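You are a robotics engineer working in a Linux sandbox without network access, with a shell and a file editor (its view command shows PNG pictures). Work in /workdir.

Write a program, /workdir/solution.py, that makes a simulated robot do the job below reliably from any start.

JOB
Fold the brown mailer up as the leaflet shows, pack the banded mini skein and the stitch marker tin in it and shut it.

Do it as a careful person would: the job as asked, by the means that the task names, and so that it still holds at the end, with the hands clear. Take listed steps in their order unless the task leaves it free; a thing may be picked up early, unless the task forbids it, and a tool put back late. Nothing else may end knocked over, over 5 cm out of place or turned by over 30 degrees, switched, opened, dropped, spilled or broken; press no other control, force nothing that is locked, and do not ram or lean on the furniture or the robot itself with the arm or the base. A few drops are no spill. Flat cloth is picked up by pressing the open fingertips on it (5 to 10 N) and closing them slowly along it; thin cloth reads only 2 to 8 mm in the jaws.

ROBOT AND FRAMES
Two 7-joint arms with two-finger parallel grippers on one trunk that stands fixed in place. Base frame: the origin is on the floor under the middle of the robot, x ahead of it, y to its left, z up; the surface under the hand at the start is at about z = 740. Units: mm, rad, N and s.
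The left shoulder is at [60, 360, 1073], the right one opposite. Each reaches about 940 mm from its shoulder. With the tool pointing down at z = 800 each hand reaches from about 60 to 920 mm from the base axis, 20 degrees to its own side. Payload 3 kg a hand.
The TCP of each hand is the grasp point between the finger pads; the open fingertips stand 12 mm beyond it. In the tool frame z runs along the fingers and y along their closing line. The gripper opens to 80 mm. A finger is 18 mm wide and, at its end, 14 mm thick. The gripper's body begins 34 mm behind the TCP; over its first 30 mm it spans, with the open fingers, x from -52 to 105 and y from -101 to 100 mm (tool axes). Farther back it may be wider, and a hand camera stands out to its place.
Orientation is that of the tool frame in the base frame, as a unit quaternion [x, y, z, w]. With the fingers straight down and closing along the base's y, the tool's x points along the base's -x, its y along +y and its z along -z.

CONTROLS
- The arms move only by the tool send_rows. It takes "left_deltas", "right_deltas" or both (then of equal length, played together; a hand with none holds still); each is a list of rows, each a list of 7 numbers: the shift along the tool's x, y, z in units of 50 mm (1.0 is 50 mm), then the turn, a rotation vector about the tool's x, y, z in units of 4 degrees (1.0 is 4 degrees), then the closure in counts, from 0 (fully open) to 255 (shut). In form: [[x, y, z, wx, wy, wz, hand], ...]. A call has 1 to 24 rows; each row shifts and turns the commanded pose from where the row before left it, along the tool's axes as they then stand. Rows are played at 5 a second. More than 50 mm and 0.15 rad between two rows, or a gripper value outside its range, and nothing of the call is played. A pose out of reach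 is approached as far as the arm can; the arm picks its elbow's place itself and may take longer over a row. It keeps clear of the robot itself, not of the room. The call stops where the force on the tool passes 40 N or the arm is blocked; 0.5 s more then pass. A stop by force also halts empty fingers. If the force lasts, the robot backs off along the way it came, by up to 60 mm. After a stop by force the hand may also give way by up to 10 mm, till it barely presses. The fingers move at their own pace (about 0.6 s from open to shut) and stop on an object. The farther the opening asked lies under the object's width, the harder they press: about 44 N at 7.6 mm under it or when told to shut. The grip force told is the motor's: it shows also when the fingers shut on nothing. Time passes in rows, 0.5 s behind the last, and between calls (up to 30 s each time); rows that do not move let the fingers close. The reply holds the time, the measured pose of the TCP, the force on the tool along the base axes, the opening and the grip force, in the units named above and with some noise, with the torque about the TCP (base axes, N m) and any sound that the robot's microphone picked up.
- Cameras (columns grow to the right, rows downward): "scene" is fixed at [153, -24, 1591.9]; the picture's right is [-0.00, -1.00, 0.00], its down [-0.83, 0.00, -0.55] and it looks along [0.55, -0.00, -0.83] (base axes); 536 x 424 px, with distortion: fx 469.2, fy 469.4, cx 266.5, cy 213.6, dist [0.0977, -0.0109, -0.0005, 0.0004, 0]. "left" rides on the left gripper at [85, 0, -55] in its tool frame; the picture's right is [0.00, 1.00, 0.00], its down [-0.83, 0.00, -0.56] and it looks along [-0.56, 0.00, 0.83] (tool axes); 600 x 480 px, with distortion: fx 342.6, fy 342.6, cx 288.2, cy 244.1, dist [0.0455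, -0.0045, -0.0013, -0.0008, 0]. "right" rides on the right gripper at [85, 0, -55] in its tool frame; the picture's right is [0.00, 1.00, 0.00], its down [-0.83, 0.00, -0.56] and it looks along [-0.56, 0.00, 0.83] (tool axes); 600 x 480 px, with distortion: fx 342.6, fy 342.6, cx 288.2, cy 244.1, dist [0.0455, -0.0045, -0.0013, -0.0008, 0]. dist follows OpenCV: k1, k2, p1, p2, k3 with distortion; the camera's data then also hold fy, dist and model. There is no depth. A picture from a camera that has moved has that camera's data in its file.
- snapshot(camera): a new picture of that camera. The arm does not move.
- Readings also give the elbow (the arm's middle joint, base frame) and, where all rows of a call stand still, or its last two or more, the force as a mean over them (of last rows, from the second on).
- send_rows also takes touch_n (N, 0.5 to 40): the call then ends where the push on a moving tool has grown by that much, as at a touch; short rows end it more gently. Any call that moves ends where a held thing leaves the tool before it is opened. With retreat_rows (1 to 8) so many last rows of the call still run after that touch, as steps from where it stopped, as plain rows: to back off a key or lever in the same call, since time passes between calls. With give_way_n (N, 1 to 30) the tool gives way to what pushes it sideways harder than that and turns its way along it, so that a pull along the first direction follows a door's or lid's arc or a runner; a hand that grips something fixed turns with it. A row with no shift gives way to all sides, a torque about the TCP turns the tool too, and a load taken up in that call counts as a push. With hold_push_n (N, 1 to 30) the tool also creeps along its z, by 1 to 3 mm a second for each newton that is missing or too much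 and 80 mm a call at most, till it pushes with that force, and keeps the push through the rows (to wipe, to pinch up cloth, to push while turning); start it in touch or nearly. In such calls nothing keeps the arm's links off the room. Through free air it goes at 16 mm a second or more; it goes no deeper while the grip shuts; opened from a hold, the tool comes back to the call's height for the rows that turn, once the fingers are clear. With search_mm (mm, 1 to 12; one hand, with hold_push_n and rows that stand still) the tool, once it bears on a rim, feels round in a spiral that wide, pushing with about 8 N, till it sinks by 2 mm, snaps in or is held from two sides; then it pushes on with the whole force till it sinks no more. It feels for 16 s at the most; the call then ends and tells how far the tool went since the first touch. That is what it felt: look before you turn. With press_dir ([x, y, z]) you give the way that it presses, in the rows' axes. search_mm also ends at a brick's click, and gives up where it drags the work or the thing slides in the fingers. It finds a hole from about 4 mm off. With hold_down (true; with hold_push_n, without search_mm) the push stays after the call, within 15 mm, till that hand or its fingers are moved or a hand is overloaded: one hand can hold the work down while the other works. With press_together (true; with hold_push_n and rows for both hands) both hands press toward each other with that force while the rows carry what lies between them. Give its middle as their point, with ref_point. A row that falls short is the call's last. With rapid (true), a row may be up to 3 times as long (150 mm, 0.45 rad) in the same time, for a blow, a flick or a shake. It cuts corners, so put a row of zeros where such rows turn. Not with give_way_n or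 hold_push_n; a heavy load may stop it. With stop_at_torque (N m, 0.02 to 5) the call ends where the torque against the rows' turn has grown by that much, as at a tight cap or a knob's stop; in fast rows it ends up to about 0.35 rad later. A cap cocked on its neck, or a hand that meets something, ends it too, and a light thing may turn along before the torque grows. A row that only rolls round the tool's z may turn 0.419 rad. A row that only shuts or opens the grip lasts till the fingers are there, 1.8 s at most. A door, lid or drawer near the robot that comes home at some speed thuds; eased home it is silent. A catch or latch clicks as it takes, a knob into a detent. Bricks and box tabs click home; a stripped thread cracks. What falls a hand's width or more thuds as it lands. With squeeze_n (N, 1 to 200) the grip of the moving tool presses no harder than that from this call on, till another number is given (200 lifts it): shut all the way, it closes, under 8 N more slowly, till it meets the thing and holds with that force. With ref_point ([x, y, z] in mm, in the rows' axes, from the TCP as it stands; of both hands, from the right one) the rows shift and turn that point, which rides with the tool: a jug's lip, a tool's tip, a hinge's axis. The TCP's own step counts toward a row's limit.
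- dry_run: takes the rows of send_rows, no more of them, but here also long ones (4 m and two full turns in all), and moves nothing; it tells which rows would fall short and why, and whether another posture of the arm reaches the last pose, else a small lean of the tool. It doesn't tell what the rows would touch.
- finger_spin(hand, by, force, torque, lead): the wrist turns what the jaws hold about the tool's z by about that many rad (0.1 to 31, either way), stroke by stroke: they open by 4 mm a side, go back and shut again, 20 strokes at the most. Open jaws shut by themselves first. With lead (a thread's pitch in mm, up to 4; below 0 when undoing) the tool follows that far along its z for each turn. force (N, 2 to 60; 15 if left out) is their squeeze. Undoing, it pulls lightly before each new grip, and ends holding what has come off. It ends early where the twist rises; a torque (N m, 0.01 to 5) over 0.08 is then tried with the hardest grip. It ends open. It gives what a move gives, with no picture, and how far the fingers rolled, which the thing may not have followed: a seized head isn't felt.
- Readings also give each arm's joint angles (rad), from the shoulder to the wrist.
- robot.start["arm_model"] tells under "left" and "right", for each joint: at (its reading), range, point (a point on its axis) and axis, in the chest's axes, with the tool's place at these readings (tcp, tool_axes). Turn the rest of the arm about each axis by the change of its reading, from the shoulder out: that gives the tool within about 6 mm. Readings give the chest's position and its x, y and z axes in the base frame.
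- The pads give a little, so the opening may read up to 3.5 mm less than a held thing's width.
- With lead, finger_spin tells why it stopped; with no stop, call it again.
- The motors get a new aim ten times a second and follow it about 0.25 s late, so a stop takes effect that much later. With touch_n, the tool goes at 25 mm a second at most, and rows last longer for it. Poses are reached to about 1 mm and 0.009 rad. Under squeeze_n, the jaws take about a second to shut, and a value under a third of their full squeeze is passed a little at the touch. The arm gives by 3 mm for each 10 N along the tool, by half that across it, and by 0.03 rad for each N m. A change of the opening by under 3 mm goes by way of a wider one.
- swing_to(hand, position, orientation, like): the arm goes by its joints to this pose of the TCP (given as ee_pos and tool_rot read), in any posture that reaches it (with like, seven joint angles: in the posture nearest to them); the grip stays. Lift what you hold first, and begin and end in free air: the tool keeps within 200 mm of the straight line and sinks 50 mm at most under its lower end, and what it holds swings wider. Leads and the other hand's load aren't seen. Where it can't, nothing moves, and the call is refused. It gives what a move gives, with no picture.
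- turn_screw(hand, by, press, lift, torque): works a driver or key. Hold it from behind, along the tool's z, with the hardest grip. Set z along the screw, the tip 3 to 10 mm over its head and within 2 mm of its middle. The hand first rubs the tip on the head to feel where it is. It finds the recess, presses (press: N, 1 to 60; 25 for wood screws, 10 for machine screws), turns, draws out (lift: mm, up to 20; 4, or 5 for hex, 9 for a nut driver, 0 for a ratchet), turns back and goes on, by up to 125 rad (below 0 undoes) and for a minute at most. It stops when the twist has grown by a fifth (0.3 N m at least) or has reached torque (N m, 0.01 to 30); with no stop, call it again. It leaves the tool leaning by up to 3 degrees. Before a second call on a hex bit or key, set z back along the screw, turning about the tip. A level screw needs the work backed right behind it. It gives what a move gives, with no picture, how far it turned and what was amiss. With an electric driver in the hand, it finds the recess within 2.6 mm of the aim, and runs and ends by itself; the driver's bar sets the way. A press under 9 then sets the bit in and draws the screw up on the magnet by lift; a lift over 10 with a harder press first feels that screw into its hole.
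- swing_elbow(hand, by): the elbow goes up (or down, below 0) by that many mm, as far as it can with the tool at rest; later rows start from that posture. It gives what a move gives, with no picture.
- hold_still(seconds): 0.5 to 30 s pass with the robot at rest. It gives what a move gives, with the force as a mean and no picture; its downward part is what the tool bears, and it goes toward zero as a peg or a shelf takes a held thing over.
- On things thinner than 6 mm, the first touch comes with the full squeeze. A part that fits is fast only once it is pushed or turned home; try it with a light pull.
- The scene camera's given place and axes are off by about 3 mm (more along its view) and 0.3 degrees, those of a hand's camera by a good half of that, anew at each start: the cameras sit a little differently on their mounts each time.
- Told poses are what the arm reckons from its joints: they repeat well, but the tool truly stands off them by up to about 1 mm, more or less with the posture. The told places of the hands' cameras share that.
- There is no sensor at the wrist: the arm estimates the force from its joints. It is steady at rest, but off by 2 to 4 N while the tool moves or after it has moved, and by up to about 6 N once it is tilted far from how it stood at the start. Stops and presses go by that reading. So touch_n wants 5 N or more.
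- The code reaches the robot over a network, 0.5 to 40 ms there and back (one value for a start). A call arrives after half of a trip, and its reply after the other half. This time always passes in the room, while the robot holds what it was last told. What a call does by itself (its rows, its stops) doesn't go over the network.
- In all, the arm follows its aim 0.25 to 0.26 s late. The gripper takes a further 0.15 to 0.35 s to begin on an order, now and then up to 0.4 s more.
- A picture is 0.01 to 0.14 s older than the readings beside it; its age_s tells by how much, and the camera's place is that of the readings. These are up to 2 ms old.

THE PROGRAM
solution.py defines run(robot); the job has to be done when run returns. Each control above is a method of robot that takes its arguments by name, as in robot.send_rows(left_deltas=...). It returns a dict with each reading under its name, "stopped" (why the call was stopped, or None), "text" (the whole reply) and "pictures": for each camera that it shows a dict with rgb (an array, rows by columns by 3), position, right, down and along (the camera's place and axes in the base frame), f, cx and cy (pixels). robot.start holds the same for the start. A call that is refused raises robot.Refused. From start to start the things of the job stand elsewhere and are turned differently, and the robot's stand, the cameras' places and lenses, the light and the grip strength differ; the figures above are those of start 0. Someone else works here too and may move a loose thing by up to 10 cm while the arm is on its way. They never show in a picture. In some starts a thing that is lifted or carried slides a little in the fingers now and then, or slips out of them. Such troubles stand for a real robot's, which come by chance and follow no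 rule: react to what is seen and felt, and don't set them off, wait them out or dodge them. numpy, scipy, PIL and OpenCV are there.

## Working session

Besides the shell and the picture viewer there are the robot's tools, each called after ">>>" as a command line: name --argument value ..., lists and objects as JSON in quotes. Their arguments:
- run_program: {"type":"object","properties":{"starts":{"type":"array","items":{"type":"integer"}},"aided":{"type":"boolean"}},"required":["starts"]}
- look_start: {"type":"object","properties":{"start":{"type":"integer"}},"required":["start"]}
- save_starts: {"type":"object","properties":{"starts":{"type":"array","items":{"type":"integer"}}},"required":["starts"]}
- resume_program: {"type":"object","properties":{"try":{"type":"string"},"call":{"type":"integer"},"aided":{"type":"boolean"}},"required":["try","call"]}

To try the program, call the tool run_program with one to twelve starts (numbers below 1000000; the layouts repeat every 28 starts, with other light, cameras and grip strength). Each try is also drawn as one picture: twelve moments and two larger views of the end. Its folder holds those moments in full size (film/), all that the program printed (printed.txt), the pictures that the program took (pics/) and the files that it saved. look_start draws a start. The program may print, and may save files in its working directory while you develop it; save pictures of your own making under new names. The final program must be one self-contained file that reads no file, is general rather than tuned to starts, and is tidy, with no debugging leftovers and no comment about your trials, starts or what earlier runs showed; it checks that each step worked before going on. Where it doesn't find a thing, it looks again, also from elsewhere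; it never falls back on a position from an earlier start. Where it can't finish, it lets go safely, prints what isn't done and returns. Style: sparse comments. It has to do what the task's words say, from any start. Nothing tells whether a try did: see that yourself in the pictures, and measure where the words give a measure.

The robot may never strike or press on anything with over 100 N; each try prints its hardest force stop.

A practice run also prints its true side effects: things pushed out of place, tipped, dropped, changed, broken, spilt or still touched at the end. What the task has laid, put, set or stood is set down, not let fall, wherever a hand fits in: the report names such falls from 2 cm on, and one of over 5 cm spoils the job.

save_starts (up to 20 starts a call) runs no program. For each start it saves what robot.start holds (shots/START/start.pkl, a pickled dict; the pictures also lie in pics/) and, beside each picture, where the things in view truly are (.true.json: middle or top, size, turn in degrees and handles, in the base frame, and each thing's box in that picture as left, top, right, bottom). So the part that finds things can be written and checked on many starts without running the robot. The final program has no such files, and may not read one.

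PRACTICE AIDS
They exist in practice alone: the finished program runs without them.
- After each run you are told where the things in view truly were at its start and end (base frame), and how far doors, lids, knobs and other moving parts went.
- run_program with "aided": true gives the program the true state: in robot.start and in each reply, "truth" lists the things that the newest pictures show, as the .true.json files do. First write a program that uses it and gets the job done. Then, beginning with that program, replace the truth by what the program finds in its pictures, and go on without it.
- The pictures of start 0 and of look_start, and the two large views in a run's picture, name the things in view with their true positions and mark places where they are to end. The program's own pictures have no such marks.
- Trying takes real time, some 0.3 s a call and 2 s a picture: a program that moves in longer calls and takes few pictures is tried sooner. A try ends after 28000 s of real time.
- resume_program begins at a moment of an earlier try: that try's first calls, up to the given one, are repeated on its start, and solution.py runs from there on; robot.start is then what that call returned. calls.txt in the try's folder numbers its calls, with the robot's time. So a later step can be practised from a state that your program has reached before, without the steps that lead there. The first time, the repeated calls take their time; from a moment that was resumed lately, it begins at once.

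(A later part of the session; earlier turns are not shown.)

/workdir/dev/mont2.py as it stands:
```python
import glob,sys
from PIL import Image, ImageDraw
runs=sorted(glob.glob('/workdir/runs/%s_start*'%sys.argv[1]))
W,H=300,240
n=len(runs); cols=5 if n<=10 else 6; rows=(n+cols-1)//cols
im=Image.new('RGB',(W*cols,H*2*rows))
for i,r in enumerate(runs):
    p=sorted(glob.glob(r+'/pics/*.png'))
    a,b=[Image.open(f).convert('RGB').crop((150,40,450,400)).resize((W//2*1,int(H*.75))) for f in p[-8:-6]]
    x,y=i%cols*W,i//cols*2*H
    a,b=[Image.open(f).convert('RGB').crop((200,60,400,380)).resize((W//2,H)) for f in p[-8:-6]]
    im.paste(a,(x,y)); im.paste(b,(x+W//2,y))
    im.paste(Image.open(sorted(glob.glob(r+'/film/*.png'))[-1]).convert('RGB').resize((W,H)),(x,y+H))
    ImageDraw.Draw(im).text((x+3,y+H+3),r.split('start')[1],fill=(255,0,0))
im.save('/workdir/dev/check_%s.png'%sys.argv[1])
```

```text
truly, parts that move: brown mailer left inner wall turns from 90 (shut) to 0 (open) degrees: 0 at the start, 0 to 109.9 on the way, 89.8 at the end; brown mailer left wall top turns from 90 (shut) to 0 (open) degrees: 0 at the start, -4 to 95.5 on the way, 89.6 at the end; brown mailer right inner wall turns from 90 (shut) to 0 (open) degrees: 0 at the start, 0 to 130.2 on the way, 91.1 at the end; brown mailer left outer wall turns from 90 (shut) to 0 (open) degrees: -0 at the start, -0 to 90.4 on the way, 89.6 at the end; brown mailer right wall top turns from 90 (shut) to 0 (open) degrees: 0 at the start, -4 to 90.2 on the way, 88.3 at the end; brown mailer right back ear turns from 90 (shut) to 0 (open) degrees: 0 at the start, 0 to 140.5 on the way, 89.5 at the end; brown mailer left front ear turns from 90 (shut) to 0 (open) degrees: -0 at the start, -34 to 156.5 on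 the way, 89.5 at the end; brown mailer right outer wall turns from 90 (shut) to 0 (open) degrees: -0 at the start, -0 to 90.5 on the way, 89.6 at the end
The mailer is folded, packed and shut.

start 889820: the program ran to its end; ended at 771 s after 373 calls; force stops 0; side effects: none; picture: runs/107_start889820/film.png
truly, at the start (base frame, mm): brown mailer middle [429.0, 339.0, 741.0], turned -91.0 degrees; banded mini skein middle [571.0, 609.0, 752.0], turned 75.0 degrees; brown mailer inside top [433.0, 339.0, 743.0], turned -91.0 degrees; stitch marker tin middle [538.0, 140.0, 749.0], turned -126.0 degrees; brown mailer left wall top middle [432.0, 502.0, 741.0], turned to 0.0 degrees (shut 90.0, open 0.0); brown mailer left inner wall middle [433.0, 539.0, 741.0], turned to 0.0 degrees (shut 90.0, open 0.0); brown mailer left outer wall middle [432.0, 466.0, 741.0], turned to -0.0 degrees (shut 90.0, open 0.0); brown mailer left back ear middle [517.0, 451.0, 741.0], turned to 0.0 degrees (shut 90.0, open 0.0); brown mailer left front ear middle [345.0, 454.0, 741.0], turned to -0.0 degrees (shut 90.0, open 0.0); brown mailer left lid wing middle [604.0, 442.0, 741.0], turned to 0.0 degrees (shut 90.0, open 0.0); brown mailer back wall middle [517.0, 337.0, 741.0], turned to -0.0 degrees (shut 90.0, open 0.0); brown mailer front wall middle [342.0, 340.0, 741.0], turned to 0.0 degrees (shut 90.0, open 0.0); brown mailer lid middle [603.0, 336.0, 741.0], turned to -0.0 degrees (shut 90.0, open 0.0); brown mailer right lid wing middle [601.0, 229.0, 741.0], turned to 0.0 degrees (shut 90.0, open 0.0); brown mailer right back ear middle [514.0, 223.0, 741.0], turned to 0.0 degrees (shut 90.0, open 0.0); brown mailer tuck flap middle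 [685.0, 334.0, 741.0], turned to -0.0 degrees (shut 90.0, open 0.0)
truly, at the end (base frame, mm): brown mailer left wall top middle [480.0, 261.0, 809.0], turned to 90.1 degrees (shut 90.0, open 0.0); brown mailer right wall top middle [517.0, 84.0, 809.0], turned to 89.2 degrees (shut 90.0, open 0.0); brown mailer left lid wing middle [485.0, 252.0, 782.0], turned to 93.2 degrees (shut 90.0, open 0.0); brown mailer left outer wall middle [480.0, 264.0, 775.0], turned to 89.6 degrees (shut 90.0, open 0.0); brown mailer left inner wall middle [481.0, 257.0, 776.0], turned to 89.3 degrees (shut 90.0, open 0.0); brown mailer right lid wing middle [518.0, 94.0, 782.0], turned to 92.4 degrees (shut 90.0, open 0.0); brown mailer right outer wall middle [518.0, 81.0, 775.0], turned to 89.6 degrees (shut 90.0, open 0.0); brown mailer right inner wall middle [516.0, 88.0, 776.0], turned to 90.2 degrees (shut 90.0, open 0.0); brown mailer lid middle [500.0, 173.0, 806.0], turned to 92.5 degrees (shut 90.0, open 0.0); brown mailer front wall middle [445.0, 162.0, 775.0], turned to 89.5 degrees (shut 90.0, open 0.0); brown mailer tuck flap middle [449.0, 162.0, 774.0], turned to 87.0 degrees (shut 90.0, open 0.0); brown mailer back wall middle [552.0, 183.0, 775.0], turned to 89.7 degrees (shut 90.0, open 0.0)
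truly, parts that move: brown mailer left wall top turns from 90 (shut) to 0 (open) degrees: 0 at the start, -4.2 to 92.8 on the way, 90.1 at the end; brown mailer left inner wall turns from 90 (shut) to 0 (open) degrees: 0 at the start, 0 to 109.5 on the way, 89.3 at the end; brown mailer left outer wall turns from 90 (shut) to 0 (open) degrees: -0 at the start, -0 to 90.8 on the way, 89.6 at the end; brown mailer left back ear turns from 90 (shut) to 0 (open) degrees: 0 at the start, 0 to 140.4 on the way, 89.5 at the end; brown mailer left front ear turns from 90 (shut) to 0 (open) degrees: -0 at the start, -42.1 to 157.3 on the way, 89.5 at the end; brown mailer left lid wing turns from 90 (shut) to 0 (open) degrees: 0 at the start, -1.1 to 159 on the way, 93.2 at the end; brown mailer back wall turns from 90 (shut) to 0 (open) degrees: -0 at the start, -0 to 133.4 on the way, 89.7 at the end; brown mailer front wall turns from 90 (shut) to 0 (open) degrees: 0 at the start, 0 to 151.8 on the way, 89.5 at the end
The mailer is folded, packed and shut.
```

```bash
cd /workdir; python3 dev/mont2.py 107; md5sum solution.py dev/final_v2.py runs/107_start889820/solution.py
```

```text
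c1ddaa08ea681890e8af4cc92cad5429  solution.py
c1ddaa08ea681890e8af4cc92cad5429  dev/final_v2.py
c1ddaa08ea681890e8af4cc92cad5429  runs/107_start889820/solution.py
```

View /workdir/dev/check_107.png

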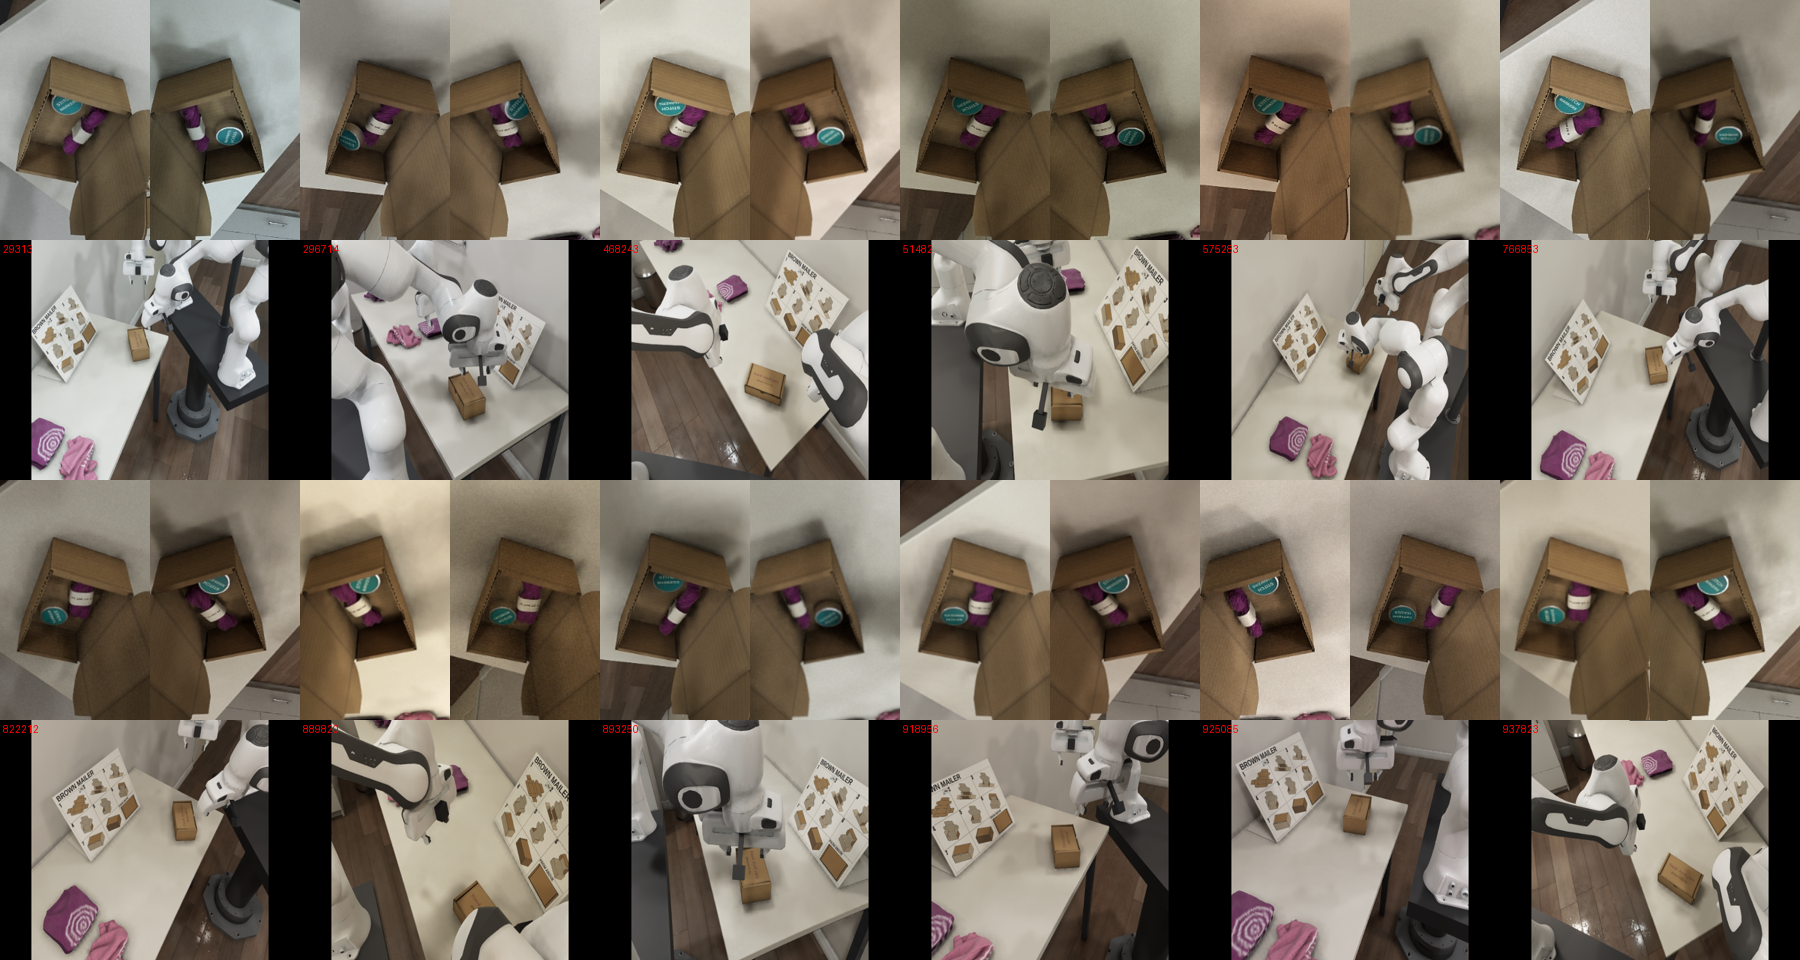

